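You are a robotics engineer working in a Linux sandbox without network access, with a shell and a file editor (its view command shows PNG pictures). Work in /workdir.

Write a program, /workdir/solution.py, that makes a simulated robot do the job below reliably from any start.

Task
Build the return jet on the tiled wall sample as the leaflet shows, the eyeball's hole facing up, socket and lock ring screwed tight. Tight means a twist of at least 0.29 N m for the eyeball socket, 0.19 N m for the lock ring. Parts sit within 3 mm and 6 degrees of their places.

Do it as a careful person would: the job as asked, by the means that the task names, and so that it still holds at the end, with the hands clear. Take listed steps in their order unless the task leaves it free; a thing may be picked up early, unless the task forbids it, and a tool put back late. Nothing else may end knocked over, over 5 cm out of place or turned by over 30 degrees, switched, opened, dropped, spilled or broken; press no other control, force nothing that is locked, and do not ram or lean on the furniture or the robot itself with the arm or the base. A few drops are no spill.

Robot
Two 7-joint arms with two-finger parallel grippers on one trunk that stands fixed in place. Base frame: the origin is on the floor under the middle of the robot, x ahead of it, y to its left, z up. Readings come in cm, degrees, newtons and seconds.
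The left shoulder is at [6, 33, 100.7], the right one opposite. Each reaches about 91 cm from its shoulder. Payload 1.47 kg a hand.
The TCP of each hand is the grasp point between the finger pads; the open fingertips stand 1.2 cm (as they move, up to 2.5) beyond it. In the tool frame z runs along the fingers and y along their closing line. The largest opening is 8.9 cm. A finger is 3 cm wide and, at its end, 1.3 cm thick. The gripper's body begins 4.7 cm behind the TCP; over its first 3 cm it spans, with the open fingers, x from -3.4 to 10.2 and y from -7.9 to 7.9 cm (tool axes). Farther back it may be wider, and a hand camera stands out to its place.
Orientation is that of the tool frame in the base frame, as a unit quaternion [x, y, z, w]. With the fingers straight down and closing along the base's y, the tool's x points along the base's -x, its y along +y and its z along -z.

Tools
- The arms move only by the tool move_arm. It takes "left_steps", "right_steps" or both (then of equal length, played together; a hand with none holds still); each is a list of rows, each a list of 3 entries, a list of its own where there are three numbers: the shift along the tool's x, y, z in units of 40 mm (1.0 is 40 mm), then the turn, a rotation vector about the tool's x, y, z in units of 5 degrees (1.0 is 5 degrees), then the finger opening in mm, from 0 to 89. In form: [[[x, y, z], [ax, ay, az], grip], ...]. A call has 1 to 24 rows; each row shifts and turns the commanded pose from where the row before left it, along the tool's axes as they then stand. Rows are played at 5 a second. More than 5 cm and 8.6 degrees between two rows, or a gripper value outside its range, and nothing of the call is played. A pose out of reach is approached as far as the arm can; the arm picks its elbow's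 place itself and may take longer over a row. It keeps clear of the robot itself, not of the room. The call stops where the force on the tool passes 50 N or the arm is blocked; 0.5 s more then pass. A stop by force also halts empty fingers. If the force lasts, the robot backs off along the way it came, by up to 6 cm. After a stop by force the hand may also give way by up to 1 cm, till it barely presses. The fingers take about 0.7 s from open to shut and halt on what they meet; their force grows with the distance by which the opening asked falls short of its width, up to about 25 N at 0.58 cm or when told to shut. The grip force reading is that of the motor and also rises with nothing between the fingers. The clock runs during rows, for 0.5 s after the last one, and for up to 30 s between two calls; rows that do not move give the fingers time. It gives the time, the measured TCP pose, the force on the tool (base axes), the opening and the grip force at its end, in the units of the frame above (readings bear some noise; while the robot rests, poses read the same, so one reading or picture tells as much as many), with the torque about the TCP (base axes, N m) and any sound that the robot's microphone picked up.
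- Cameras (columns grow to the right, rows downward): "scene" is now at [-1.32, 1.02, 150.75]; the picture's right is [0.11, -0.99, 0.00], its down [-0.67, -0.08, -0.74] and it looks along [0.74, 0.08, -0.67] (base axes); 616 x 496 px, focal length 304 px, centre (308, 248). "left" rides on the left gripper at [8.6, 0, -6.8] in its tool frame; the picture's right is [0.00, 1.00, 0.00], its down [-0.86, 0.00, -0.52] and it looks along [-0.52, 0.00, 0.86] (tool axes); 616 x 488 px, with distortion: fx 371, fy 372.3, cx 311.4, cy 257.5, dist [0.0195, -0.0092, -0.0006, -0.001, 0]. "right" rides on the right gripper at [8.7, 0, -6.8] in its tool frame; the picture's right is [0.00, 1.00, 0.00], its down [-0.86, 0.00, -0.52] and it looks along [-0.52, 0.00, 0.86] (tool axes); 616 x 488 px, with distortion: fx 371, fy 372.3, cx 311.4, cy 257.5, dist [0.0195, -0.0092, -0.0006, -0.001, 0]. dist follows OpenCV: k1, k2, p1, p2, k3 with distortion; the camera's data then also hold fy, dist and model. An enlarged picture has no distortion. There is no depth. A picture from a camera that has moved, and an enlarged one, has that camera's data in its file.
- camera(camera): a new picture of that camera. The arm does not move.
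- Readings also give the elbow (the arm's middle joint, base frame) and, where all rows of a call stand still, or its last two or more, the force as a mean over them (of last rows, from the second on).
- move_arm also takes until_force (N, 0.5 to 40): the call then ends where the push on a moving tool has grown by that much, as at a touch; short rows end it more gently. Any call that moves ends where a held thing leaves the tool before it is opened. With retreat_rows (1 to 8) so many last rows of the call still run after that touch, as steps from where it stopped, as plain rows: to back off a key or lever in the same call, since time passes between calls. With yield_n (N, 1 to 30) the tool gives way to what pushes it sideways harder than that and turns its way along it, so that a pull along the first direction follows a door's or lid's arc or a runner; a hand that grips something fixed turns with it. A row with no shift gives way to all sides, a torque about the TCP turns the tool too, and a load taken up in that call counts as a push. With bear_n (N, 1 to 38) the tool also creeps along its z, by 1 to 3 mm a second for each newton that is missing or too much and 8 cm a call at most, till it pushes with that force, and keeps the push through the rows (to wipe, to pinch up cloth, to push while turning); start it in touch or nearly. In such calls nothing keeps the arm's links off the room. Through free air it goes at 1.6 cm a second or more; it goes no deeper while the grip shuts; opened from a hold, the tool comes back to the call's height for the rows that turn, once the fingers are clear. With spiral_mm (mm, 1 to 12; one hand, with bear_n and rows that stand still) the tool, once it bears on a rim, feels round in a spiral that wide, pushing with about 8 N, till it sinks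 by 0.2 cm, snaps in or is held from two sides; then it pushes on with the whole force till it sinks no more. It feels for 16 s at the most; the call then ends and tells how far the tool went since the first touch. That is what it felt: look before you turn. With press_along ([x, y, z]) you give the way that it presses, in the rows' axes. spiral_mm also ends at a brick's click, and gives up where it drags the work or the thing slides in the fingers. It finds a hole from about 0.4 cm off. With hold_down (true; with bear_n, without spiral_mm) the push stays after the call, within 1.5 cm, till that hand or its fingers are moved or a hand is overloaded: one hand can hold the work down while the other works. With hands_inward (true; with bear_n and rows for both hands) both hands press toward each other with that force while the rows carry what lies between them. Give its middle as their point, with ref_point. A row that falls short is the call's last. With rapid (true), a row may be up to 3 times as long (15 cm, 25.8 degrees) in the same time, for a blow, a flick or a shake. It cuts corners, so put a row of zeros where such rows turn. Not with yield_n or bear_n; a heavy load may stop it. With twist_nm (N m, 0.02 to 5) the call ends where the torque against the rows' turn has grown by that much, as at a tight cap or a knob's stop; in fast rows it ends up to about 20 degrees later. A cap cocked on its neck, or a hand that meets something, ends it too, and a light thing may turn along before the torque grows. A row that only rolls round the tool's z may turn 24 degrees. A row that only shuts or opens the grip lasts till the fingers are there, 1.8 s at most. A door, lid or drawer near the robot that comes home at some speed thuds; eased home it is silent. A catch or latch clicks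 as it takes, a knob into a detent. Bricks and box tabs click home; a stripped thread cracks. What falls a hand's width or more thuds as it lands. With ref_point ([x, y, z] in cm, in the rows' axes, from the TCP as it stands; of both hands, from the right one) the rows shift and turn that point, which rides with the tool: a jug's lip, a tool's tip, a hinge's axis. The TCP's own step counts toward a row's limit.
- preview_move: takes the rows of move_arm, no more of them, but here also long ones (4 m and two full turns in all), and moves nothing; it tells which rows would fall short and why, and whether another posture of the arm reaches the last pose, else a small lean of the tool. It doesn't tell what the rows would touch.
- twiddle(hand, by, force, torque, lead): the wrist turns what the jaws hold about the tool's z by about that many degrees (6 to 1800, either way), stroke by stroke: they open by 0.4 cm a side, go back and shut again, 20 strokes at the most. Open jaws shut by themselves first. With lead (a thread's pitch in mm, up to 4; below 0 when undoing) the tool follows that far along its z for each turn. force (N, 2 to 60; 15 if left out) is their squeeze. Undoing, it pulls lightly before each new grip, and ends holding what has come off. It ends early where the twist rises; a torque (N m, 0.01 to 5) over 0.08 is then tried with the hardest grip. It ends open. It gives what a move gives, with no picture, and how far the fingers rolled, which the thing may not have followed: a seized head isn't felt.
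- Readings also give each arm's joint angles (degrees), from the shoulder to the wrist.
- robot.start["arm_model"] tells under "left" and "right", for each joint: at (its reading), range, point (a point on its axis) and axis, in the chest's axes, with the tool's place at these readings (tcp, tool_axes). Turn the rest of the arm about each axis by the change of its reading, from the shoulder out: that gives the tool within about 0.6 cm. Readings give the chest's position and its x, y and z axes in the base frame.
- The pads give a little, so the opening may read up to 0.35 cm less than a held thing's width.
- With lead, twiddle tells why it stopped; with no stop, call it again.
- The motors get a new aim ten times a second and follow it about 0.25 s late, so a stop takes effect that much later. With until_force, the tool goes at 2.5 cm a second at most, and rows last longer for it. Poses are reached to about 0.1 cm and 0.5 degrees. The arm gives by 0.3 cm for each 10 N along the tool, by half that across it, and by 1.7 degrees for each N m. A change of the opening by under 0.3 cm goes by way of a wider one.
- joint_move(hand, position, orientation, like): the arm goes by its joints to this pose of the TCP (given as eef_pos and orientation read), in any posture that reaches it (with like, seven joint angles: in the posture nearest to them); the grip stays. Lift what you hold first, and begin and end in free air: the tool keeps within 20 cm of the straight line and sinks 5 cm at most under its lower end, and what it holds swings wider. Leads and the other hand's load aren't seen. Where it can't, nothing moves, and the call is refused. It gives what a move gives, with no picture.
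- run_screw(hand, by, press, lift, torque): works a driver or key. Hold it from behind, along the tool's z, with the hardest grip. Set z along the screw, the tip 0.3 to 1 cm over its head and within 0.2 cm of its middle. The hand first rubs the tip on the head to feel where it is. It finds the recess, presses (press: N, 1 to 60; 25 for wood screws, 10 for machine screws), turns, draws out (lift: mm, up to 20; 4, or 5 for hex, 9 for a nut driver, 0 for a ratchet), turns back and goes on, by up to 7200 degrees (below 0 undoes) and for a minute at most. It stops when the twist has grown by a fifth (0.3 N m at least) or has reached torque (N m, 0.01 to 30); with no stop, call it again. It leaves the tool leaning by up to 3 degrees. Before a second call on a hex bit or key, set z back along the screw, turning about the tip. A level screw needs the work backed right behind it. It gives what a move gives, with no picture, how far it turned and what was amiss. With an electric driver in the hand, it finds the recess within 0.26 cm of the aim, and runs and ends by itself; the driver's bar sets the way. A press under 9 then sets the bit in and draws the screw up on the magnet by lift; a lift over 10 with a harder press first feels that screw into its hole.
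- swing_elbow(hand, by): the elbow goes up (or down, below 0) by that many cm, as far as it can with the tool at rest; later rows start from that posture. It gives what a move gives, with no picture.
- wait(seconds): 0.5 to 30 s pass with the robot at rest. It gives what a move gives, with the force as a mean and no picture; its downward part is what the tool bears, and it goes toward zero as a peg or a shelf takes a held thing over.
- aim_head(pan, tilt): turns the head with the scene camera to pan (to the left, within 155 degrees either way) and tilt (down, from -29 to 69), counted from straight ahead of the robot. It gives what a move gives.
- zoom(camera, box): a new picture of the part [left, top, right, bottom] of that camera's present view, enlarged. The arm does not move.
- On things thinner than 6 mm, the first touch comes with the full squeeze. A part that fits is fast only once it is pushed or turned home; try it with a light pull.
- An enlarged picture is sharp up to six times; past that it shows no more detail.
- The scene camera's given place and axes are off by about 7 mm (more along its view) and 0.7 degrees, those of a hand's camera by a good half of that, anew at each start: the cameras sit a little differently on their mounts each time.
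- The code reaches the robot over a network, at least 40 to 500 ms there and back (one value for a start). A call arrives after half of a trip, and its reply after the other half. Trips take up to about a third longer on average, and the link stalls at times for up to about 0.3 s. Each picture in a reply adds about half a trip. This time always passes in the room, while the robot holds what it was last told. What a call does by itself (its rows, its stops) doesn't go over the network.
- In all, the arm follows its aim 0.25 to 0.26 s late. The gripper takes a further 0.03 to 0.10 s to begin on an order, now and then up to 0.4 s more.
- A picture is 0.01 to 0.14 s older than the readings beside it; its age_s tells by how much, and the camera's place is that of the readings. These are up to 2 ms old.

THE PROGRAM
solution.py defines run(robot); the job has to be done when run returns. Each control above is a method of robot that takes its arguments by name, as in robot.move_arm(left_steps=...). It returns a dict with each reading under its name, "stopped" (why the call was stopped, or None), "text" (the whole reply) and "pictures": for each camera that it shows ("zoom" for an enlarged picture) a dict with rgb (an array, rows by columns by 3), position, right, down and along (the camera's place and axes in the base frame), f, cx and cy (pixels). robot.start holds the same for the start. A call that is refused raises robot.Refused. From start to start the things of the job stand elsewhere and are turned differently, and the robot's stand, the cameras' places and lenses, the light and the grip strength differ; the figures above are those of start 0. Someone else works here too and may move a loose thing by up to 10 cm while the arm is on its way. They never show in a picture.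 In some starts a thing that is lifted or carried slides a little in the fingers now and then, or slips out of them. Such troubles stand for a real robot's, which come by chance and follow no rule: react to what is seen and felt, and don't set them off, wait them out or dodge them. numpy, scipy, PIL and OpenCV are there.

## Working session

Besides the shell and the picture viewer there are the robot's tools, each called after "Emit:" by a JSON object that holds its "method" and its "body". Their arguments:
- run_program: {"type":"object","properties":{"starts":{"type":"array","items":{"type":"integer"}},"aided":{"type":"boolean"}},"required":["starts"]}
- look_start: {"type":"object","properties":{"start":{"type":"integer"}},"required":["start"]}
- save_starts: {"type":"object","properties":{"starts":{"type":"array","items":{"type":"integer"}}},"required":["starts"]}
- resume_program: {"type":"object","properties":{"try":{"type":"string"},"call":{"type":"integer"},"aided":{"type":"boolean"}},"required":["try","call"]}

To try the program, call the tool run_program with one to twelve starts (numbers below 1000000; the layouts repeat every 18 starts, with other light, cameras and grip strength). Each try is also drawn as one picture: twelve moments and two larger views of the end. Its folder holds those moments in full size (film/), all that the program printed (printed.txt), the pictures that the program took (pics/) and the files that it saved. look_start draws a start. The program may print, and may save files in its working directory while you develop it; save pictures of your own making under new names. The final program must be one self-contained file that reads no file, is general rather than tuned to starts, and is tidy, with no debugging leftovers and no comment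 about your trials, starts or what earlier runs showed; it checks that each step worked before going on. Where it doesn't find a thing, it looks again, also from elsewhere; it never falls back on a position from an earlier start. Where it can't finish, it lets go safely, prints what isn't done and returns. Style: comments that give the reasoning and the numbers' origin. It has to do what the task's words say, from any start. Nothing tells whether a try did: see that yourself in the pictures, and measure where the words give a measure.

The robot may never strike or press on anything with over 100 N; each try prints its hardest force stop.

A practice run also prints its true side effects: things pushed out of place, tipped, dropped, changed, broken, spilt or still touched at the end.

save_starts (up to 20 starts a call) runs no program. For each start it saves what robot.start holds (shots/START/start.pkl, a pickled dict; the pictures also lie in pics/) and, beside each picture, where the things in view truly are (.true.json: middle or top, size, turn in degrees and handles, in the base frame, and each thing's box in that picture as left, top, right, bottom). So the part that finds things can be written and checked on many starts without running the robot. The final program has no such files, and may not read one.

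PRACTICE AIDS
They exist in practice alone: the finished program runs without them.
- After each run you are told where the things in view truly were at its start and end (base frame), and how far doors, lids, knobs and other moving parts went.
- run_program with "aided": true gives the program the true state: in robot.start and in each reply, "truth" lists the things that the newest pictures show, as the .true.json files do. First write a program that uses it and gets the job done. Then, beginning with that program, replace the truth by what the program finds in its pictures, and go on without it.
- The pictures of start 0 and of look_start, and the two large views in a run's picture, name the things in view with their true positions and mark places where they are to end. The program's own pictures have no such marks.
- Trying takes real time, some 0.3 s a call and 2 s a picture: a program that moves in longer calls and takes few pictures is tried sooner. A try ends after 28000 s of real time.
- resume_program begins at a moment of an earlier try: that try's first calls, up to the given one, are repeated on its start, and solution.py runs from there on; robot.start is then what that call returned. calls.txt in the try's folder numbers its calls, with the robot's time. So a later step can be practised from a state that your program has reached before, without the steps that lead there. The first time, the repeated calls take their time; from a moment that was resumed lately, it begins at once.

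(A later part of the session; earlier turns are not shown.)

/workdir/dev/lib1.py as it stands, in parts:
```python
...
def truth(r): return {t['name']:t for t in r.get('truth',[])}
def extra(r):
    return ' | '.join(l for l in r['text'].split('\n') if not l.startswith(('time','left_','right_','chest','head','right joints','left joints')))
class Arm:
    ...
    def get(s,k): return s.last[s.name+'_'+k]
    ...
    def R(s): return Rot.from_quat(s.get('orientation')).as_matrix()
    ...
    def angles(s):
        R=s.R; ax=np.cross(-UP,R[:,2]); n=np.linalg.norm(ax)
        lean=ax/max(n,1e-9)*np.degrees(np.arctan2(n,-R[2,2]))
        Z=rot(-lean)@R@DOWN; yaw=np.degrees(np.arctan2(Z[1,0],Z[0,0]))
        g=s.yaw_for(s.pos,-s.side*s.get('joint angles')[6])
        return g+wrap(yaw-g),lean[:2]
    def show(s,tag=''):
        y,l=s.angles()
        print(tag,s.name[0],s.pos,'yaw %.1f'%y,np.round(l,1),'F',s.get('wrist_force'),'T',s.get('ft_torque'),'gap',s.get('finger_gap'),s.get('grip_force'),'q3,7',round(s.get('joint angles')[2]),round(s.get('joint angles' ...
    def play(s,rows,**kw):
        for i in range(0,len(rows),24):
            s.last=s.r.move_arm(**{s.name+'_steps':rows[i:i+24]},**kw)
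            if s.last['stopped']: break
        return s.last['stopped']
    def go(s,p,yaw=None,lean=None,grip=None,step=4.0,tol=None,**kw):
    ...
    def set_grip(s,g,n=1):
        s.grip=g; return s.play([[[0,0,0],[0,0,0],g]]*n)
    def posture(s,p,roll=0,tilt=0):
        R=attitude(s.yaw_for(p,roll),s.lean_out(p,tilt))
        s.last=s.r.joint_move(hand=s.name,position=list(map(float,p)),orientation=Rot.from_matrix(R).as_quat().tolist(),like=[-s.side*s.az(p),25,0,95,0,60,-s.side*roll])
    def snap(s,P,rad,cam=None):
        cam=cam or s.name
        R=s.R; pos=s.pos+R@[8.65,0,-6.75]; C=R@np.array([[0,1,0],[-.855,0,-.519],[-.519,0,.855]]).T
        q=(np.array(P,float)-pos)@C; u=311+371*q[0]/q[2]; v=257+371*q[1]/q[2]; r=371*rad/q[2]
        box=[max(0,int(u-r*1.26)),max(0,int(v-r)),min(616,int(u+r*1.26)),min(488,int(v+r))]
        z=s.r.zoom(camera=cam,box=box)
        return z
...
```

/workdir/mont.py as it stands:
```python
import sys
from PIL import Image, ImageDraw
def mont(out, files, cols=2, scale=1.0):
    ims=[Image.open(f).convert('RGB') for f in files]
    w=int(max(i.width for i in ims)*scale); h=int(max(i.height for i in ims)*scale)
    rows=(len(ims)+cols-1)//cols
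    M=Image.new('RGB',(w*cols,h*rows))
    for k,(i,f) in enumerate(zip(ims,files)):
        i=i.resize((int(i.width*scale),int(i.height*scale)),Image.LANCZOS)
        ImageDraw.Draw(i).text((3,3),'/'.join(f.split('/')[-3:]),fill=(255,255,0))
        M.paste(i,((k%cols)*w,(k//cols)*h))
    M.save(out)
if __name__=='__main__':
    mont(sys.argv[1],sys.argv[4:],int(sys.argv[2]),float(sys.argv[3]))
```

```bash
cd /workdir; d=$(ls -d runs/* | tail -1); echo $d; cat $d/printed.txt | cut -c1-250 | head -32; ls $d/pics | grep png | tr '\n' ' '
```

```text
runs/011_start7
wait r [65.52 -0.02 82.34] yaw 193.7 [0.4 0.5] F [-0.1, 0.3, -0.2] T [0.0, -0.04, -0.01] gap 6.99 0.1 q3,7 2 16 
wait r [65.52 -0.02 82.34] yaw 193.7 [0.4 0.5] F [-0.1, 0.2, 0.3] T [-0.03, 0.01, 0.02] gap 6.99 0.0 q3,7 2 16 
wait r [65.52 -0.02 82.34] yaw 193.7 [0.4 0.5] F [-0.3, 1.2, 1.0] T [0.02, -0.02, 0.02] gap 6.99 0.0 q3,7 2 16 
wait r [65.52 -0.02 82.34] yaw 193.7 [0.4 0.5] F [0.2, 0.1, 0.4] T [0.0, -0.02, -0.02] gap 6.99 0.1 q3,7 2 16 
above r [ 73.1  -15.67  87.16] yaw 274.1 [0.2 0.2] F [0.1, 0.9, 0.1] T [-0.03, 0.0, -0.04] gap 6.01 0.1 q3,7 14 -75 
down r [ 72.94 -15.71  77.41] yaw 274.5 [ 0.1 -0.1] F [0.6, 1.0, -0.2] T [0.03, 0.0, 0.0] gap 6.01 0.1 q3,7 13 -74 
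grip r [ 72.95 -15.69  77.42] yaw 274.5 [0.1 0.3] F [0.3, -0.5, 0.1] T [0.02, 0.0, 0.01] gap 3.84 27.0 q3,7 13 -75 
   TRUTH jet eyeball [72.8, -15.7, 85.1] [83.6, 86.5] yaw -84.0 tilt 1
   TRUTH jet eyeball [65.5, 0.0, 85.0] [83.6, 86.5] yaw -90.0 tilt 0
over r [65.56 -0.   85.46] yaw 269.0 [-0.2  0.3] F [-0.2, 0.0, -0.8] T [0.03, 0.01, -0.01] gap 3.84 27.3 q3,7 14 -55 
touch r [65.6   0.14 84.23] yaw 269.0 [-0.2  0.3] F [-0.6, -0.3, 0.7] T [0.03, 0.02, 0.0] gap 3.84 27.6 q3,7 14 -54 stopped in row 9 (right hand): force; cp now lies on the row's line, as far along as the tool got
   TRUTH jet eyeball [65.6, 0.1, 82.3] [80.8, 83.7] yaw -89.0 tilt 0
   TRUTH jet eyeball [65.5, 0.0, 82.0] [80.3, 83.6] yaw -90.0 tilt 7
above r [ 74.12 -24.54  88.13] yaw 267.2 [ 0.2 -0.2] F [0.1, 0.1, 0.4] T [0.05, -0.02, 0.0] gap 7.97 0.0 q3,7 12 -76 
down r [ 74.34 -24.52  76.36] yaw 267.2 [0.1 0.1] F [0.3, 0.7, -0.5] T [0.02, 0.0, 0.03] gap 7.97 0.1 q3,7 11 -75 
grip r [ 74.35 -24.54  76.39] yaw 266.8 [ 0.2 -0. ] F [0.7, 0.2, 0.2] T [0.01, 0.0, -0.01] gap 5.7 28.0 q3,7 11 -75 
   TRUTH lock ring [74.2, -24.4, 86.5] [85.3, 87.7] yaw -125.0 tilt 1
   TRUTH lock ring [65.5, 0.0, 86.8] [85.7, 87.9] yaw -33.0 tilt 0
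over r [65.47 -0.03 86.49] yaw 358.9 [-0.1  0. ] F [-0.5, 0.6, -1.0] T [-0.03, -0.03, 0.0] gap 5.7 27.7 q3,7 29 -139 
touch r [65.54 -0.06 83.77] yaw 358.9 [ 0. -0.] F [-0.4, 0.2, 0.9] T [0.03, -0.05, 0.03] gap 5.7 27.9 q3,7 29 -139 stopped in row 16 (right hand): force; cp now lies on the row's line, as far along as the tool got
   TRUTH lock ring [65.5, -0.1, 82.5] [81.4, 83.7] yaw -34.0 tilt 0
   TRUTH jet eyeball [65.5, -0.1, 82.0] [80.3, 83.6] yaw -90.0 tilt 6
turn r [65.51 -0.09 83.72] yaw 268.9 [ 0.2 -0. ] F [-1.6, -0.9, 2.4] T [-0.03, 0.06, -0.03] gap 5.7 27.8 q3,7 14 -55 
turn r [65.47 -0.04 83.68] yaw 179.0 [ 0. -0.] F [-4.9, -1.1, 3.2] T [-0.01, -0.01, -0.01] gap 5.7 27.1 q3,7 -2 29 
turn r [65.5  -0.01 83.63] yaw 89.0 [ 0.2 -0. ] F [-3.3, 0.2, 3.2] T [0.18, -0.07, 0.02] gap 5.7 27.6 q3,7 -18 113 
   TRUTH lock ring [65.5, -0.1, 82.4] [81.3, 83.5] yaw 56.0 tilt 0
   TRUTH jet eyeball [65.5, -0.1, 82.0] [80.3, 83.6] yaw -90.0 tilt 6
0.08 [65.49 -0.06 83.52] fingers rolled: 270.0 | strokes: 3
   TRUTH lock ring [65.5, -0.1, 82.2] [81.1, 83.4] yaw 146.0 tilt 0
   TRUTH jet eyeball [65.5, -0.1, 82.0] [80.3, 83.6] yaw -90.0 tilt 6
   TRUTH eyeball socket [65.5, -0.1, 79.6] [77.4, 81.8] yaw -124.0 tilt 0
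0.08 [65.46 -0.01 83.38] fingers rolled: 270.0 | strokes: 3
138_zoom.png 145_zoom.png 149_zoom.png 154_zoom.png 161_zoom.png 164_zoom.png 171_zoom.png 175_zoom.png 178_zoom.png 180_zoom.png 181_zoom.png 188_zoom.png 192_zoom.png 195_zoom.png 198_zoom.png 201_zoom.png 203_zoom.png 206_zoom.png 208_zoom.png 211_zoom.png 213_zoom.png 
```

```bash
cd /workdir; cat > dev/e6.py <<'EOF'
def run(robot):
    L=Arm(robot,'left'); R=Arm(robot,'right'); F=np.array([65.5,0,79]); n='eyeball socket'
    def meas(tag,k=10):
        S=[]
        for i in range(k):
            R.last=robot.wait(seconds=0.5); S.append(R.get('ft_torque')+R.get('wrist_force'))
        S=np.array(S); T=truth(R.snap(F,5.5))
        print(tag,'hand %.1f'%R.angles()[0],'sock',T[n]['yaw'],'base',T['tiled wall sample']['yaw'],'T',S.mean(0)[:3].round(2),'sd',S.std(0)[:3].round(2),'F',S.mean(0)[3:].round(1),'gap',R.get('finger_gap'),R.get('grip_force'))
    R.grip=70
    R.go([65.5,-0.05,82.2],tol=0.05); R.show(); R.set_grip(0); meas('grip')
    R.play([[[0,0,0],[0,0,-0.4],0]]*12); meas('loose')
    for i in range(16):
        R.play([[[0,0,0],[0,0,0.2],0]]*2); meas('step',8)
EOF
cat dev/lib1.py dev/e6.py > solution.py;  python3 mont.py tmp/a.png 4 0.75 $(for n in 138 145 154 164 175 178 180 181 188 192 201 213; do echo runs/011_start7/pics/${n}_zoom.png; done)
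```

```text
(no output)
```

Emit:
{"method": "resume_program", "body": {"try": "009_start7", "call": 102, "aided": true}}

```text
start 7: the program ran to its end; ended at 489 s after 188 calls; force stops 0; side effects: jet socket is still touched; picture: runs/012_start7/film.png
truly, at the start (base frame, cm): rubber gasket middle [58.6, 20.0, 75.9], turned -114.0 degrees; face ring middle [71.1, 24.8, 74.5], turned -86.0 degrees; jet eyeball middle [73.0, -15.7, 75.4], turned -84.0 degrees; eyeball socket middle [57.8, -22.1, 76.2], turned -103.0 degrees; lock ring middle [74.2, -24.5, 75.1], turned -125.0 degrees; gasket rest middle [58.6, 20.0, 74.8], turned -114.0 degrees; tiled wall sample middle [65.5, 0.0, 76.5], turned -90.0 degrees
truly, at the end (base frame, cm): rubber gasket middle [65.4, -0.1, 78.5], turned -115.0 degrees; face ring middle [65.5, -0.1, 79.2], turned -89.0 degrees; jet eyeball middle [73.0, -15.7, 75.4], turned -84.0 degrees; eyeball socket middle [65.5, 0.0, 79.6], turned -126.0 degrees; lock ring middle [74.2, -24.5, 75.1], turned -125.0 degrees; tiled wall sample middle [65.5, 0.0, 76.5], turned -90.0 degrees; gasket rest middle [58.6, 20.0, 74.8], turned -114.0 degrees; leaflet middle [101.5, 5.1, 87.3], turned -77.0 degrees
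 r [65.52  0.04 82.25] yaw 193.7 [-0.1  0.1] F [-0.5, -0.6, 0.6] T [0.04, -0.02, 0.02] gap 6.99 0.0 q3,7 2 16 
grip hand 193.8 sock -124.0 base -90.0 T [0.06 0.04 0.15] sd [0.19 0.07 0.18] F [ 0.3 -0.   0.1] gap 5.68 28.0
loose hand 217.4 sock -123.0 base -90.0 T [0.06 0.03 0.06] sd [0.28 0.17 0.29] F [-0.4 -0.5 -0.1] gap 5.68 27.8
step hand 215.6 sock -124.0 base -90.0 T [-0.02  0.01  0.11] sd [0.21 0.13 0.28] F [ 0.5 -0.2 -0. ] gap 5.68 28.2
step hand 213.6 sock -124.0 base -90.0 T [0.15 0.09 0.28] sd [0.2  0.13 0.27] F [ 0.1 -0.6 -0.2] gap 5.68 28.4
step hand 211.4 sock -124.0 base -90.0 T [-0.02 -0.01 -0.12] sd [0.25 0.15 0.25] F [ 0.1  0.1 -0.2] gap 5.68 26.7
step hand 209.5 sock -124.0 base -90.0 T [0.14 0.09 0.08] sd [0.19 0.13 0.21] F [ 0.2 -0.3 -3.4] gap 5.68 27.8
step hand 207.1 sock -124.0 base -90.0 T [-0.08 -0.06 -0.24] sd [0.23 0.17 0.23] F [ 0.2  0.8 -0. ] gap 5.64 27.1
step hand 205.2 sock -123.0 base -90.0 T [0.09 0.05 0.03] sd [0.23 0.16 0.15] F [ 0.1  0.3 -0.1] gap 5.64 26.1
step hand 203.5 sock -123.0 base -90.0 T [ 0.02 -0.04  0.11] sd [0.11 0.09 0.17] F [-0.1 -0.4 -0.7] gap 5.61 25.8
step hand 201.9 sock -124.0 base -90.0 T [-0.01 -0.04  0.36] sd [0.15 0.05 0.2 ] F [ 0.7  0.4 -1.1] gap 5.61 25.6
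step hand 200.0 sock -124.0 base -90.0 T [-0.01 -0.01  0.44] sd [0.32 0.07 0.24] F [0.5 0.1 0.2] gap 5.61 26.3
step hand 197.9 sock -125.0 base -90.0 T [0.11 0.   0.35] sd [0.3  0.06 0.26] F [ 0.  -0.4  0.1] gap 5.66 27.1
step hand 196.1 sock -125.0 base -90.0 T [-0.12 -0.04  0.38] sd [0.17 0.04 0.23] F [ 0.3 -0.5  2.5] gap 5.66 27.5
step hand 194.3 sock -125.0 base -90.0 T [-0.03 -0.02  0.34] sd [0.17 0.05 0.21] F [-0.2 -0.5  2.9] gap 5.66 27.5
step hand 191.8 sock -125.0 base -90.0 T [ 0.01 -0.02  0.17] sd [0.19 0.06 0.18] F [-0.4 -0.8  2.6] gap 5.66 27.3
step hand 190.0 sock -126.0 base -90.0 T [ 0.05 -0.    0.22] sd [0.2  0.07 0.18] F [-0.1 -0.5  2.5] gap 5.66 28.4
step hand 187.5 sock -126.0 base -90.0 T [-0.18 -0.01  0.14] sd [0.31 0.06 0.27] F [-0.7  0.2  0.1] gap 5.66 27.6
step hand 185.2 sock -126.0 base -90.0 T [0.09 0.02 0.16] sd [0.29 0.02 0.26] F [-0.3 -0.2  0. ] gap 5.66 27.1
```

View /workdir/tmp/a.png

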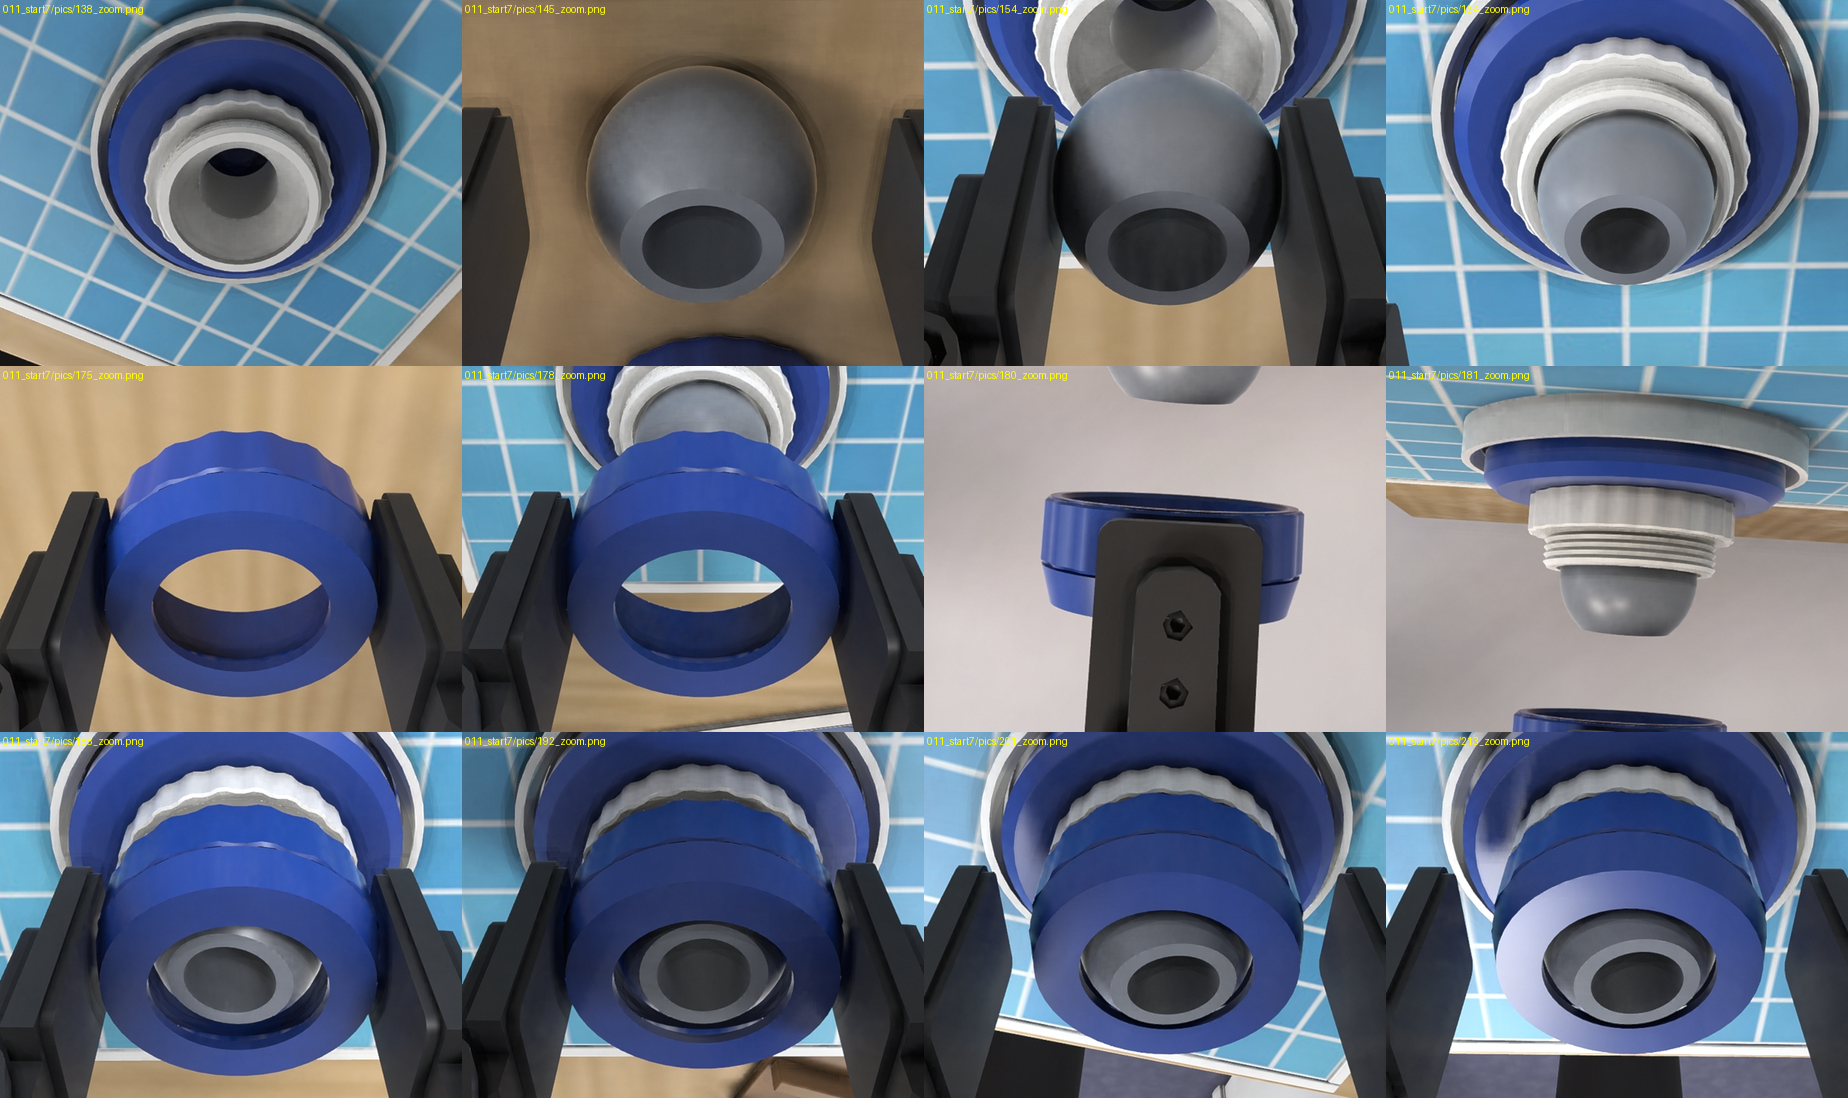

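```bash
cd /workdir; tail -3 runs/011_start7/calls.txt; cat > dev/e7.py <<'EOF'
def run(robot):
    L=Arm(robot,'left'); R=Arm(robot,'right'); F=np.array([65.5,0,81]); n='lock ring'
    def meas(tag,k=10):
        S=[]
        for i in range(k):
            R.last=robot.wait(seconds=0.5); S.append(R.get('ft_torque')+R.get('wrist_force'))
        S=np.array(S); T=truth(R.snap(F,5.5))
        print(tag,'hand %.1f'%R.angles()[0],'ring',T[n]['yaw'],'sock',T['eyeball socket']['yaw'],'base',T['tiled wall sample']['yaw'],'T',S.mean(0)[:3].round(2),'sd',S.std(0)[:3].round(2),'F',S.mean(0)[3:].round(1),'gap',R.get('finger_gap'),R.get('grip_force'))
    R.last=robot.wait(seconds=0.5)
    R.grip=70
    R.go([65.5,-0.05,83.3],tol=0.05); R.show(); R.set_grip(0); meas('grip',5)
    R.play([[[0,0,0],[0,0,-0.4],0]]*18); meas('loose',5)
    for i in range(16):
        R.play([[[0,0,0],[0,0,0.4],0]]*2); print(extra(R.last),end=''); meas('step',6)
EOF
cat dev/lib1.py dev/e7.py > solution.py
```

```text
172 452.2 s zoom
173 463.9 s twiddle
174 464.4 s zoom
```

Emit:
{"method": "resume_program", "body": {"try": "011_start7", "call": 173, "aided": true}}

```text
start 7: the program ran to its end; ended at 656 s after 144 calls; force stops 0; side effects: jet lock is still touched; picture: runs/013_start7/film.png
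truly, at the start (base frame, cm): rubber gasket middle [58.6, 20.0, 75.9], turned -114.0 degrees; face ring middle [71.1, 24.8, 74.5], turned -86.0 degrees; jet eyeball middle [73.0, -15.7, 75.4], turned -84.0 degrees; eyeball socket middle [57.8, -22.1, 76.2], turned -103.0 degrees; lock ring middle [74.2, -24.5, 75.1], turned -125.0 degrees; gasket rest middle [58.6, 20.0, 74.8], turned -114.0 degrees; tiled wall sample middle [65.5, 0.0, 76.5], turned -90.0 degrees
truly, at the end (base frame, cm): rubber gasket middle [65.4, -0.1, 78.5], turned -115.0 degrees; face ring middle [65.5, -0.1, 79.2], turned -89.0 degrees; jet eyeball middle [65.5, -0.1, 81.9], turned -91.0 degrees; eyeball socket middle [65.5, -0.1, 79.6], turned -127.0 degrees; lock ring middle [65.5, -0.1, 82.0], turned 142.0 degrees; tiled wall sample middle [65.5, -0.1, 76.5], turned -90.0 degrees; gasket rest middle [58.6, 20.0, 74.8], turned -114.0 degrees; leaflet middle [101.5, 5.1, 87.3], turned -77.0 degrees
 r [65.5  -0.06 83.3 ] yaw 179.8 [-0.2  0. ] F [0.1, 1.3, -0.3] T [-0.03, 0.01, 0.02] gap 7.0 0.2 q3,7 2 30 
grip hand 179.8 ring 147.0 sock -124.0 base -90.0 T [ 0.01 -0.01  0.  ] sd [0.01 0.03 0.02] F [-0.2 -0.3  0.1] gap 5.64 27.8
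loose hand 215.7 ring -178.0 sock -124.0 base -90.0 T [ 0.    0.01 -0.02] sd [0.02 0.03 0.03] F [-0.1 -0.4  2.5] gap 5.64 27.6
step hand 212.3 ring 179.0 sock -124.0 base -90.0 T [-0.01 -0.    0.03] sd [0.02 0.02 0.01] F [-3.3 -0.6  2.9] gap 5.64 27.5
step hand 208.2 ring 175.0 sock -124.0 base -90.0 T [ 0.01 -0.02  0.03] sd [0.02 0.01 0.01] F [-0.4  0.1  0.1] gap 5.64 27.8
step hand 204.0 ring 171.0 sock -124.0 base -90.0 T [0.02 0.   0.08] sd [0.01 0.02 0.02] F [-3.2 -1.2  0.8] gap 5.64 27.6
step hand 200.1 ring 167.0 sock -124.0 base -90.0 T [ 0.02 -0.01  0.14] sd [0.01 0.01 0.03] F [-3.  -1.3  0.6] gap 5.64 27.3
step hand 196.1 ring 163.0 sock -124.0 base -90.0 T [0.03 0.   0.19] sd [0.02 0.02 0.02] F [-1.7 -2.   0.6] gap 5.64 28.0
step hand 192.2 ring 159.0 sock -124.0 base -90.0 T [0.05 0.02 0.22] sd [0.01 0.   0.03] F [-2.2 -1.9  0.6] gap 5.64 28.0
step hand 188.0 ring 155.0 sock -124.0 base -90.0 T [0.03 0.   0.22] sd [0.03 0.02 0.03] F [-1.4 -3.2  0.3] gap 5.64 27.7
step hand 184.4 ring 151.0 sock -124.0 base -90.0 T [0.   0.01 0.27] sd [0.02 0.03 0.04] F [ 0.1 -0.4 -0.1] gap 5.64 28.3
step hand 180.5 ring 147.0 sock -124.0 base -90.0 T [-0.02 -0.01  0.24] sd [0.02 0.02 0.04] F [0.1 0.3 0. ] gap 5.64 27.2
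step hand 176.7 ring 145.0 sock -125.0 base -90.0 T [-0.01 -0.    0.64] sd [0.02 0.02 0.16] F [ 0.1 -0.2  0.3] gap 5.68 27.7
step hand 172.5 ring 144.0 sock -126.0 base -90.0 T [ 0.02 -0.01  0.53] sd [0.02 0.02 0.13] F [-0.8 -0.8 -0. ] gap 5.71 27.8
step hand 168.6 ring 143.0 sock -126.0 base -90.0 T [0.   0.   0.46] sd [0.03 0.01 0.1 ] F [ 0.  -0.6 -0.4] gap 5.77 27.5
step hand 164.5 ring 143.0 sock -127.0 base -90.0 T [ 0.05 -0.02  0.36] sd [0.03 0.01 0.04] F [-0.1 -0.9 -0.2] gap 5.77 28.1
step hand 160.5 ring 143.0 sock -127.0 base -90.0 T [ 0.02 -0.02  0.31] sd [0.02 0.02 0.05] F [ 0.2 -0.4  0.1] gap 5.7 27.8
step hand 156.2 ring 143.0 sock -127.0 base -90.0 T [-0.14  0.04  0.16] sd [0.08 0.03 0.04] F [ 1.1  1.1 -0. ] gap 5.67 27.8
step hand 152.6 ring 142.0 sock -127.0 base -90.0 T [-0.11  0.06  0.46] sd [0.06 0.03 0.12] F [ 1.5 -2.5  0.4] gap 5.64 27.3
```

```bash
cd /workdir; cat > dev/p1_head.py <<'EOF'
"""Build the return jet: gasket, face ring, socket, eyeball, lock ring, in the leaflet's order.

Every part is a body of revolution, so each is found by fitting its turned outline to the
edges in an enlarged picture.  Lengths are in cm, angles in degrees, all in the base frame.
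"""
from collections import namedtuple

import cv2
import numpy as np
from scipy.optimize import least_squares
from scipy.spatial.transform import Rotation

UP = np.array([0.0, 0.0, 1.0])


class Trouble(Exception):
    """A step did not work; the text says what was seen or felt."""


# ---------------------------------------------------------------- geometry

def unit(v):
    v = np.asarray(v, float)
    return v / np.maximum(np.linalg.norm(v, axis=-1, keepdims=True), 1e-12)


def rot(vector):
    return Rotation.from_rotvec(np.asarray(vector, float), degrees=True).as_matrix()


def rotvec(matrix):
    return Rotation.from_matrix(matrix).as_rotvec(degrees=True)


def angle(a, b):
    return float(np.degrees(np.arccos(np.clip(unit(a) @ unit(b), -1, 1))))


def swing(a, b):
    """Rotation vector of the shortest turn that takes direction a to b."""
    normal = np.cross(a, b)
    if np.linalg.norm(normal) < 1e-9:
        normal = np.cross(a, [0.6, 0.8, 0.0])
    return unit(normal) * angle(a, b)


def heading(degrees):
    return np.array([np.cos(np.radians(degrees)), np.sin(np.radians(degrees)), 0.0])


def bearing(v):
    return float(np.degrees(np.arctan2(v[1], v[0])))


def wrap(degrees):
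    return (degrees + 180) % 360 - 180


def apart(a, b):
    """Horizontal distance."""
    return float(np.hypot(a[0] - b[0], a[1] - b[1]))


# Where a part is: the middle of its underside, and the direction of its top.
Pose = namedtuple("Pose", "foot axis")


class Shape:
    """A body of revolution, given by its section as (radius, height) corners, anticlockwise.

    A corner with a third entry of 0 is rounded, fluted or threaded and shows no clean circle.
    """

    CELL = 0.02

    def __init__(self, name, colour, section):
        self.name, self.colour = name, colour
        self.section = np.array([corner[:2] for corner in section], float)
        self.sharp = np.array([len(corner) == 2 for corner in section])
        self.radius, self.height = self.section.max(axis=0)
        self.low = self.section[:, 1].min()
        cells = np.round((self.section - [0, self.low]) / self.CELL).astype(np.int32) + 4
        solid = np.zeros(cells.max(axis=0)[::-1] + 5, np.uint8)
        cv2.fillPoly(solid, [cells], 1)
        # Shrunk a little, so that a point on the surface does not hide itself.
        self.solid = cv2.erode(solid, np.ones((3, 3), np.uint8)).astype(bool)

    def middle(self, pose):
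        return pose.foot + pose.axis * self.height / 2

    def posed(self, middle, axis):
        return Pose(np.asarray(middle, float) - axis * self.height / 2, axis)

    def depth(self, axis):
        """How far the lowest point lies under the foot."""
        side = np.hypot(axis[0], axis[1])
        return float(np.max(self.section[:, 0] * side - self.section[:, 1] * axis[2]))

    def resting(self, xy, axis, level):
        """The pose with its middle over xy and its lowest point at that level."""
        return self.posed([xy[0], xy[1], level + self.depth(axis) + axis[2] * self.height / 2], axis)

    def hides(self, pose, points, eye):
        """Which of the points this body hides from the eye."""
        rays = unit(eye - points)
        nearest = np.einsum("ij,ij->i", self.middle(pose) - points, rays)
        span = np.hypot(self.radius, self.height)
        steps = np.maximum(nearest - span, 0.1)[:, None] + np.arange(0, 2 * span, 0.12)
        q = (points - pose.foot)[:, None] + rays[:, None] * steps[..., None]
        z = q @ pose.axis
        r = np.sqrt(np.maximum((q * q).sum(axis=-1) - z * z, 0))
        rows = np.clip((z - self.low) / self.CELL + 4.5, 0, self.solid.shape[0] - 1).astype(int)
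        columns = np.clip(r / self.CELL + 4.5, 0, self.solid.shape[1] - 1).astype(int)
        return self.solid[rows, columns].any(axis=1)

    def outline(self, pose, eye, spacing):
        """Points and tangents of the circles and silhouettes that face the eye."""
        frame = rot(swing(UP, pose.axis))
        ex, ey, ez = (eye - pose.foot) @ frame
        points, tangents = [], []
        for r, z in self.section[self.sharp]:
            phi = np.linspace(0, 2 * np.pi, int(2 * np.pi * r / spacing), endpoint=False)
            points.append(np.c_[r * np.cos(phi), r * np.sin(phi), z + 0 * phi])
            tangents.append(np.c_[-np.sin(phi), np.cos(phi), 0 * phi])
        for a, b in zip(self.section, np.roll(self.section, -1, axis=0)):
            dr, dz = unit(b - a)
            if dz < 0.2:
                continue
            # An outer cone is seen edge-on where its normal stands square to the line of sight.
            cosine = (dz * a[0] + dr * (ez - a[1])) / (dz * max(np.hypot(ex, ey), 1e-6))
            if abs(cosine) < 1:
                count = max(1, round(np.linalg.norm(b - a) / spacing))
                r, z = (a + np.outer((np.arange(count) + 0.5) / count, b - a)).T
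                for phi in np.arctan2(ey, ex) + np.arccos(cosine) * np.array([-1, 1]):
                    points.append(np.c_[r * np.cos(phi), r * np.sin(phi), z])
                    tangents.append(np.tile([dr * np.cos(phi), dr * np.sin(phi), dz], (count, 1)))
        return np.vstack(points) @ frame.T + pose.foot, np.vstack(tangents) @ frame.T

    def skin(self, pose):
        """Points spread over the surface, for checking its colour."""
        ends = np.roll(self.section, -1, axis=0)
        wide = np.linalg.norm(ends - self.section, axis=1) > 0.3
        r, z = ((self.section + ends) / 2)[wide].T[:, :, None]
        phi = np.radians(np.arange(0, 360, 20))
        local = np.stack([r * np.cos(phi), r * np.sin(phi), z + 0 * phi], axis=-1).reshape(-1, 3)
        return local @ rot(swing(UP, pose.axis)).T + pose.foot


class Ball(Shape):
    """The eyeball: a sphere with a bore, flattened alike at both ends."""

    def __init__(self, name, colour, radius, height, bore):
        limit = np.arcsin(height / 2 / radius)
        arc = [(radius * np.cos(a), height / 2 + radius * np.sin(a), 0) for a in np.linspace(-limit, limit, 9)]
        super().__init__(name, colour, [(bore, 0), arc[0][:2], *arc[1:-1], arc[-1][:2], (bore, height)])

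    def outline(self, pose, eye, spacing):
        points, tangents = super().outline(pose, eye, spacing)
        middle = self.middle(pose)
        flats = abs((points - middle) @ pose.axis) > self.height / 2 - 1e-6
        # A sphere's silhouette is a circle, slightly nearer to the eye than its middle.
        share = self.radius / np.linalg.norm(eye - middle)
        frame = rot(swing(UP, eye - middle))
        phi = np.linspace(0, 2 * np.pi, int(2 * np.pi * self.radius / spacing), endpoint=False)
        side = np.sqrt(1 - share ** 2)
        rim = self.radius * np.c_[side * np.cos(phi), side * np.sin(phi), share + 0 * phi] @ frame.T
        along = np.c_[-np.sin(phi), np.cos(phi), 0 * phi] @ frame.T
        there = abs(rim @ pose.axis) < self.height / 2
        return np.vstack([points[flats], middle + rim[there]]), np.vstack([tangents[flats], along[there]])


# Sections measured in close-ups from several sides.  The fitting's foot is the floor of its recess.
FITTING = Shape("wall fitting", "white", [
    (2.41, -2.3, 0), (4.78, -2.3, 0), (4.78, -0.5, 0), (4.78, 0.68), (4.56, 0.68), (4.29, 0.35), (4.29, 0, 0),
    (2.52, 0), (2.41, -0.15)])
GASKET = Shape("rubber gasket", "black", [(2.6, 0), (4.2, 0), (4.2, 0.4), (2.6, 0.4)])
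FACE_RING = Shape("face ring", "navy", [(2.5, 0), (4.2, 0), (4.2, 0.75), (3.75, 1.1), (2.65, 1.1), (2.5, 0.95)])
SOCKET = Shape("eyeball socket", "white", [
    (1.22, 0), (2.25, 0, 0), (2.38, 0.15), (2.38, 2.4, 0), (2.8, 2.4, 0), (2.8, 3.25, 0), (2.4, 3.3, 0),
    (2.4, 4.3), (2.3, 4.4), (2.03, 4.4), (2.0, 4.15), (1.22, 2.9)])
EYEBALL = Ball("jet eyeball", "grey", radius=1.9, height=2.9, bore=0.89)
LOCK_RING = Shape("lock ring", "navy", [
    (2.45, 0), (2.85, 0), (2.85, 1.45), (2.58, 2.25), (1.7, 2.25), (1.7, 1.9, 0), (2.45, 1.5, 0)])
PARTS = (GASKET, FACE_RING, SOCKET, EYEBALL, LOCK_RING)
EOF
cat > dev/p2_see.py <<'EOF'


# ---------------------------------------------------------------- pictures and outline fitting

def tip_depth(gap):
    """How far the fingertips stand beyond the TCP: each swings on a 5.5 cm link (checked by touch)."""
    return np.sqrt(5.5 ** 2 - (gap / 2 - 0.9) ** 2) - 2.98


class View:
    """One picture with its camera.  mount corrects the camera's stated place: a shift and a turn
    in its own axes.  hand is (TCP, tool axes, opening) where fingers reach into the picture."""

    def __init__(self, picture, mount=np.zeros(6), hand=None):
        self.rgb = np.asarray(picture["rgb"])
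        self.size = np.array(self.rgb.shape[1::-1])
        self.f = picture["f"]
        self.centre = np.array([picture["cx"], picture["cy"]]) - 0.5
        self.stated = (np.asarray(picture["position"], float),
                       np.array([picture[k] for k in ("right", "down", "along")], float).T)
        self.hand = hand
        self.smooth = cv2.GaussianBlur(self.rgb.astype(np.float32), (0, 0), 1.0)
        self.remount(mount)

    def remount(self, mount):
        place, axes = self.stated
        self.eye, self.axes = place + axes @ mount[:3], axes @ rot(mount[3:])

    def project(self, points):
        q = (points - self.eye) @ self.axes
        return self.centre + self.f * q[..., :2] / np.maximum(q[..., 2:], 1e-3)

    def ray(self, pixel):
        return unit(self.axes @ np.append((np.asarray(pixel) - self.centre) / self.f, 1))

    def at_level(self, pixel, z):
        ray = self.ray(pixel)
        return self.eye + ray * (z - self.eye[2]) / ray[2]

    def scale(self, point):
        """Pixels to the cm at that point."""
        return self.f / max((point - self.eye) @ self.axes[:, 2], 1.0)

    def sample(self, pixels):
        pixels = pixels.astype(np.float32)
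        return cv2.remap(self.smooth, pixels[..., 0], pixels[..., 1], cv2.INTER_LINEAR,
                         borderMode=cv2.BORDER_REPLICATE)

    def sees(self, points, solids=()):
        """Which points are in the frame, behind neither a finger nor one of the (shape, pose) solids."""
        pixels = self.project(points)
        seen = ((pixels > 3) & (pixels < self.size - 4)).all(axis=1)
        if self.hand is not None:
            tcp, tool, gap = self.hand
            start, way = (points - tcp) @ tool, (self.eye - points) @ tool + 1e-9
            for side in (-1, 1):
                for length, thickness in ((0.0, 1.4), (3.0, 3.5)):
                    a = (np.array([-1.6, side * (gap / 2 - 0.05), -6]) - start) / way
                    b = (np.array([1.6, side * (gap / 2 + thickness), tip_depth(gap) + 0.1 - length]) - start) / way
                    seen &= np.minimum(a, b).max(axis=1) > np.minimum(np.maximum(a, b).min(axis=1), 1)
                    seen |= False
        for shape, pose in solids:
            if seen.any():
                seen[seen] = ~shape.hides(pose, points[seen], self.eye)
        return seen

    def outline(self, shape, pose, others=(), spacing=0.22):
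        """The visible outline: points in space, their pixels, and unit normals in the picture."""
        points, tangents = shape.outline(pose, self.eye, spacing)
        seen = self.sees(points, [(shape, pose), *others])
        points, tangents = points[seen], tangents[seen]
        pixels = self.project(points)
        along = unit(self.project(points + 0.01 * tangents) - pixels)
        return points, pixels, along[:, ::-1] * [1, -1]

    def edges(self, pixels, normals, reach):
        """For each pixel, the offset to the best edge across it within reach, and that edge's
        contrast in grey levels per pixel, less any contrast that runs the other way."""
        offsets = np.arange(-np.ceil(reach) - 1, np.ceil(reach) + 1.1, 0.5)
        line = pixels[:, None] + normals[:, None] * offsets[:, None]
        aside = normals[:, None, ::-1] * [1, -1]
        before, after = self.sample(line - aside), self.sample(line + aside)
        colours = (before + after) / 2
        slope = np.linalg.norm(colours[:, 2:] - colours[:, :-2], axis=-1)
        a, b, c, offsets = slope[:, :-2], slope[:, 1:-1], slope[:, 2:], offsets[2:-2]
        contrast = np.where((b >= a) & (b >= c), b - np.linalg.norm(after - before, axis=-1)[:, 2:-2] / 2, 0)
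        best = np.arange(len(pixels)), (np.sqrt(contrast.clip(0)) * np.exp(-(offsets / reach) ** 2)).argmax(axis=1)
        between = 0.25 * (a - c)[best] / np.minimum((a - 2 * b + c)[best], -1e-6)
        return offsets[best[1]] + between.clip(-0.25, 0.25), contrast[best]

    def edge_maps(self, shrink):
        """Edge strength across each of 12 directions in the shrunk picture, saturating at 1."""
        small = cv2.resize(self.smooth, None, fx=shrink, fy=shrink, interpolation=cv2.INTER_AREA)
        gx, gy = (cv2.Sobel(small, cv2.CV_32F, *d, scale=1 / 8) for d in ((1, 0), (0, 1)))
        across = [np.linalg.norm(gx * np.cos(a) + gy * np.sin(a), axis=-1) for a in np.arange(12) * np.pi / 12]
        clean = [np.maximum(across[k] - 2 * across[(k + 6) % 12], 0) for k in range(12)]
        return [cv2.GaussianBlur((m / (m + 5)).astype(np.float32), (0, 0), 0.8) for m in clean]


# A fitted pose, and the share of the visible outline that lies on an edge in the picture.
Fit = namedtuple("Fit", "pose match")
FAINT = 1.5     # grey levels per pixel; weaker edges are not told from the cameras' grain


def refine(view, shape, pose, others=(), level=None):
    """Pull the outline onto the nearest edges.  With level, the part stays upright at that height."""
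    free = [0, 1] if level is not None else [0, 1, 2, 3, 4]
    scale = view.scale(shape.middle(pose))
    for reach in (0.16, 0.12, 0.08, 0.06, 0.04, 0.04):
        reach = max(reach * scale, 2.0)
        points, pixels, normals = view.outline(shape, pose, others)
        if len(points) < 25:
            return Fit(pose, 0.0)
        offsets, contrast = view.edges(pixels, normals, reach)
        middle, frame = shape.middle(pose), rot(swing(UP, pose.axis))
        motions = [*np.eye(3), *(np.cross(frame[:, k], points - middle) * np.pi / 180 for k in (0, 1))]
        slopes = np.stack([((view.project(points + 0.01 * motions[k]) - pixels) * normals).sum(axis=1) * 100
                           for k in free], axis=1)
        step = np.zeros(5)
        for _ in range(5):
            weight = contrast.clip(0, 4 * FAINT) / (4 * FAINT) / (1 + (3 * (slopes @ step[free] - offsets) / reach) ** 2)
            damping = np.diag(np.array([1, 1, 1, 0.01, 0.01])[free])
            step[free] = np.linalg.solve((slopes.T * weight) @ slopes + damping, (slopes.T * weight) @ offsets)
        pose = shape.posed(middle + step[:3], rot(frame[:, :2] @ step[3:]) @ pose.axis)
    on_edge = (contrast > FAINT) & (abs(slopes @ step[free] - offsets) < max(0.03 * scale, 1.0))
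    return Fit(pose, float(on_edge.mean()))


def fit(view, shape, guesses, slack, others=(), upright=False, keep=3):
    """Slide each guessed pose up to slack cm over the picture, then refine the best few."""
    middle = shape.middle(guesses[0])
    shrink = min(1.0, 13 / view.scale(middle))
    margin = int(slack * view.scale(middle) * shrink) + 1
    maps = [np.pad(m, margin + 1) for m in view.edge_maps(shrink)]
    found = []
    for guess in guesses:
        _, pixels, normals = view.outline(shape, guess, others, spacing=0.35)
        if len(pixels) < 15:
            continue
        corners = np.round((pixels + 0.5) * shrink + 0.5).astype(int)
        bins = np.round(np.arctan2(normals[:, 1], normals[:, 0]) * 12 / np.pi).astype(int) % 12
        total = sum(maps[k][v:v + 2 * margin + 1, u:u + 2 * margin + 1] for (u, v), k in zip(corners, bins))
        v, u = np.unravel_index(total.argmax(), total.shape)
        middle = shape.middle(guess)
        pixel = view.project(middle) + (np.array([u, v]) - margin) / shrink
        if upright or slack > 1.5:
            middle = view.at_level(pixel, middle[2])
        else:
            middle = view.eye + view.ray(pixel) * np.linalg.norm(middle - view.eye)
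        found.append((total.max() / (len(pixels) + 20), shape.posed(middle, guess.axis)))
    found.sort(key=lambda entry: -entry[0])
    fits = [refine(view, shape, pose, others, pose.foot[2] if upright else None) for _, pose in found[:keep]]
    return max(fits, key=lambda f: f.match, default=Fit(guesses[0], 0.0))


def calibrate(sightings, foot):
    """Camera mount and the fitting's foot that agree with all (view, fitted pose) sightings of it.

    The hand is turned and leant between them, which tells a shift of the camera from a shift of
    the fitting.  Returns the mount, the foot and the median distance of outline from edge in cm.
    """
    marks = []
    for view, pose in sightings:
        points, pixels, normals = view.outline(FITTING, pose)
        offsets, contrast = view.edges(pixels, normals, 2.0)
        good = contrast > 2 * FAINT
        local = (points - pose.foot) @ rot(swing(UP, pose.axis))
        marks.append((view, local[good], (pixels + normals * offsets[:, None])[good], normals[good]))

    def misses(x):
        out = []
        for view, local, edges, normals in marks:
            view.remount(x[:6])
            out.append(((view.project(local + x[6:]) - edges) * normals).sum(axis=1) / view.scale(foot))
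        return np.concatenate(out)

    def errors(x):
        # Edges are good to about 0.2 mm; the mounts are said to be off by about 0.4 cm and degrees.
        return np.r_[misses(x) / 0.02, x[:6] / 0.4]

    x = least_squares(errors, np.r_[np.zeros(6), foot]).x
    x = least_squares(errors, x, loss="soft_l1").x
    return x[:6], x[6:], float(np.median(abs(misses(x))))
EOF
sed -i '/seen |= False/d' dev/p2_see.py
cat > dev/off.py <<'EOF'
import json, glob, pickle, time, sys
from PIL import Image
for _f in ('p1_head.py','p2_see.py'): exec(open('/workdir/dev/'+_f).read())
np.set_printoptions(suppress=True,precision=3,linewidth=200)
def load(path,mount=np.zeros(6),gap=8.9,hand=True):
    j=json.load(open(path.replace('.png','.json'))); j['rgb']=np.array(Image.open(path).convert('RGB'))
    v=View(j,mount)
    if hand:
        C=np.array([[0,1,0],[-.855,0,-.519],[-.519,0,.855]]).T
        tool=v.stated[1]@C.T; v.hand=(v.stated[0]-tool@[8.68,0,-6.73],tool,gap)
    return v
def draw(v,items,text=''):
    im=v.rgb.copy()
    for shape,pose,*o in items:
        P,px,n=v.outline(shape,pose,*o)
        if len(P)==0: continue
        off,c=v.edges(px,n,2.0); ok=(c>FAINT)&(abs(off)<max(1,0.03*v.scale(pose.foot)))
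        for u,k in zip(px,ok): cv2.circle(im,(int(round(u[0]*16)),int(round(u[1]*16))),20,(0,255,0) if k else (255,0,0),-1,cv2.LINE_AA,4)
    cv2.putText(im,text,(5,18),0,0.55,(255,255,0),2)
    return im
def grid(ims,cols,out,scale=1.0):
    ims=[cv2.resize(i,(int(616*scale),int(488*scale)),interpolation=cv2.INTER_AREA) for i in ims]
    while len(ims)%cols: ims.append(ims[0]*0)
    Image.fromarray(np.vstack([np.hstack(ims[i:i+cols]) for i in range(0,len(ims),cols)])).save(out)
EOF
cat > dev/g3.py <<'EOF'
from off import *
z=sorted(glob.glob('../runs/005_start7/pics/*zoom.png'))
M={}
for h,ps in (('right',z[:5]),('left',z[16:21])):
    S=[]
    for p in ps:
        v=load(p); t=time.time(); f=fit(v,FITTING,[Pose(np.array([65.5,0,78.3+d]),UP) for d in (-0.6,0,0.6)],2.0); print(f,time.time()-t); S.append((v,f.pose))
    t=time.time(); m,foot,e=calibrate(S,np.array([65.5,0,78.3])); print(h,m,foot,e,time.time()-t); M[h]=m
pickle.dump(M,open('m7.pkl','wb'))
EOF
cd dev; python3 g3.py
```

```text
Fit(pose=Pose(foot=array([65.529, -0.222, 78.055]), axis=array([0.004, 0.008, 1.   ])), match=0.9349005424954792) 0.3704848289489746
Fit(pose=Pose(foot=array([65.751,  0.003, 78.072]), axis=array([-0.01 ,  0.007,  1.   ])), match=0.9620253164556962) 0.3411073684692383
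Fit(pose=Pose(foot=array([65.579,  0.255, 78.106]), axis=array([-0.011, -0.007,  1.   ])), match=0.9620253164556962) 0.3557560443878174
Fit(pose=Pose(foot=array([65.609,  0.313, 78.169]), axis=array([-0.009, -0.007,  1.   ])), match=0.9137614678899083) 0.3556790351867676
Fit(pose=Pose(foot=array([65.39 ,  0.264, 78.108]), axis=array([-0.002, -0.01 ,  1.   ])), match=0.9566003616636528) 0.34459471702575684
right [-0.259  0.193 -0.183  0.587  0.15  -0.56 ] [65.514  0.029 78.247] 0.009307103016729133 0.15865683555603027
Fit(pose=Pose(foot=array([65.383, -0.307, 77.923]), axis=array([-0.003,  0.004,  1.   ])), match=0.9367088607594937) 0.32927489280700684
Fit(pose=Pose(foot=array([65.727, -0.218, 77.933]), axis=array([-0.008, -0.002,  1.   ])), match=0.9330922242314648) 0.35350775718688965
Fit(pose=Pose(foot=array([65.658,  0.114, 77.949]), axis=array([-0.002, -0.006,  1.   ])), match=0.9547920433996383) 0.35254406929016113
Fit(pose=Pose(foot=array([65.801,  0.038, 78.027]), axis=array([ 0.001, -0.005,  1.   ])), match=0.9375) 0.3327600955963135
Fit(pose=Pose(foot=array([65.578,  0.167, 77.972]), axis=array([ 0.003, -0.003,  1.   ])), match=0.9475587703435805) 0.3436558246612549
left [-0.117  0.158 -0.348 -0.249 -0.447  0.229] [65.494 -0.074 78.361] 0.008767072562643231 0.27021145820617676
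```

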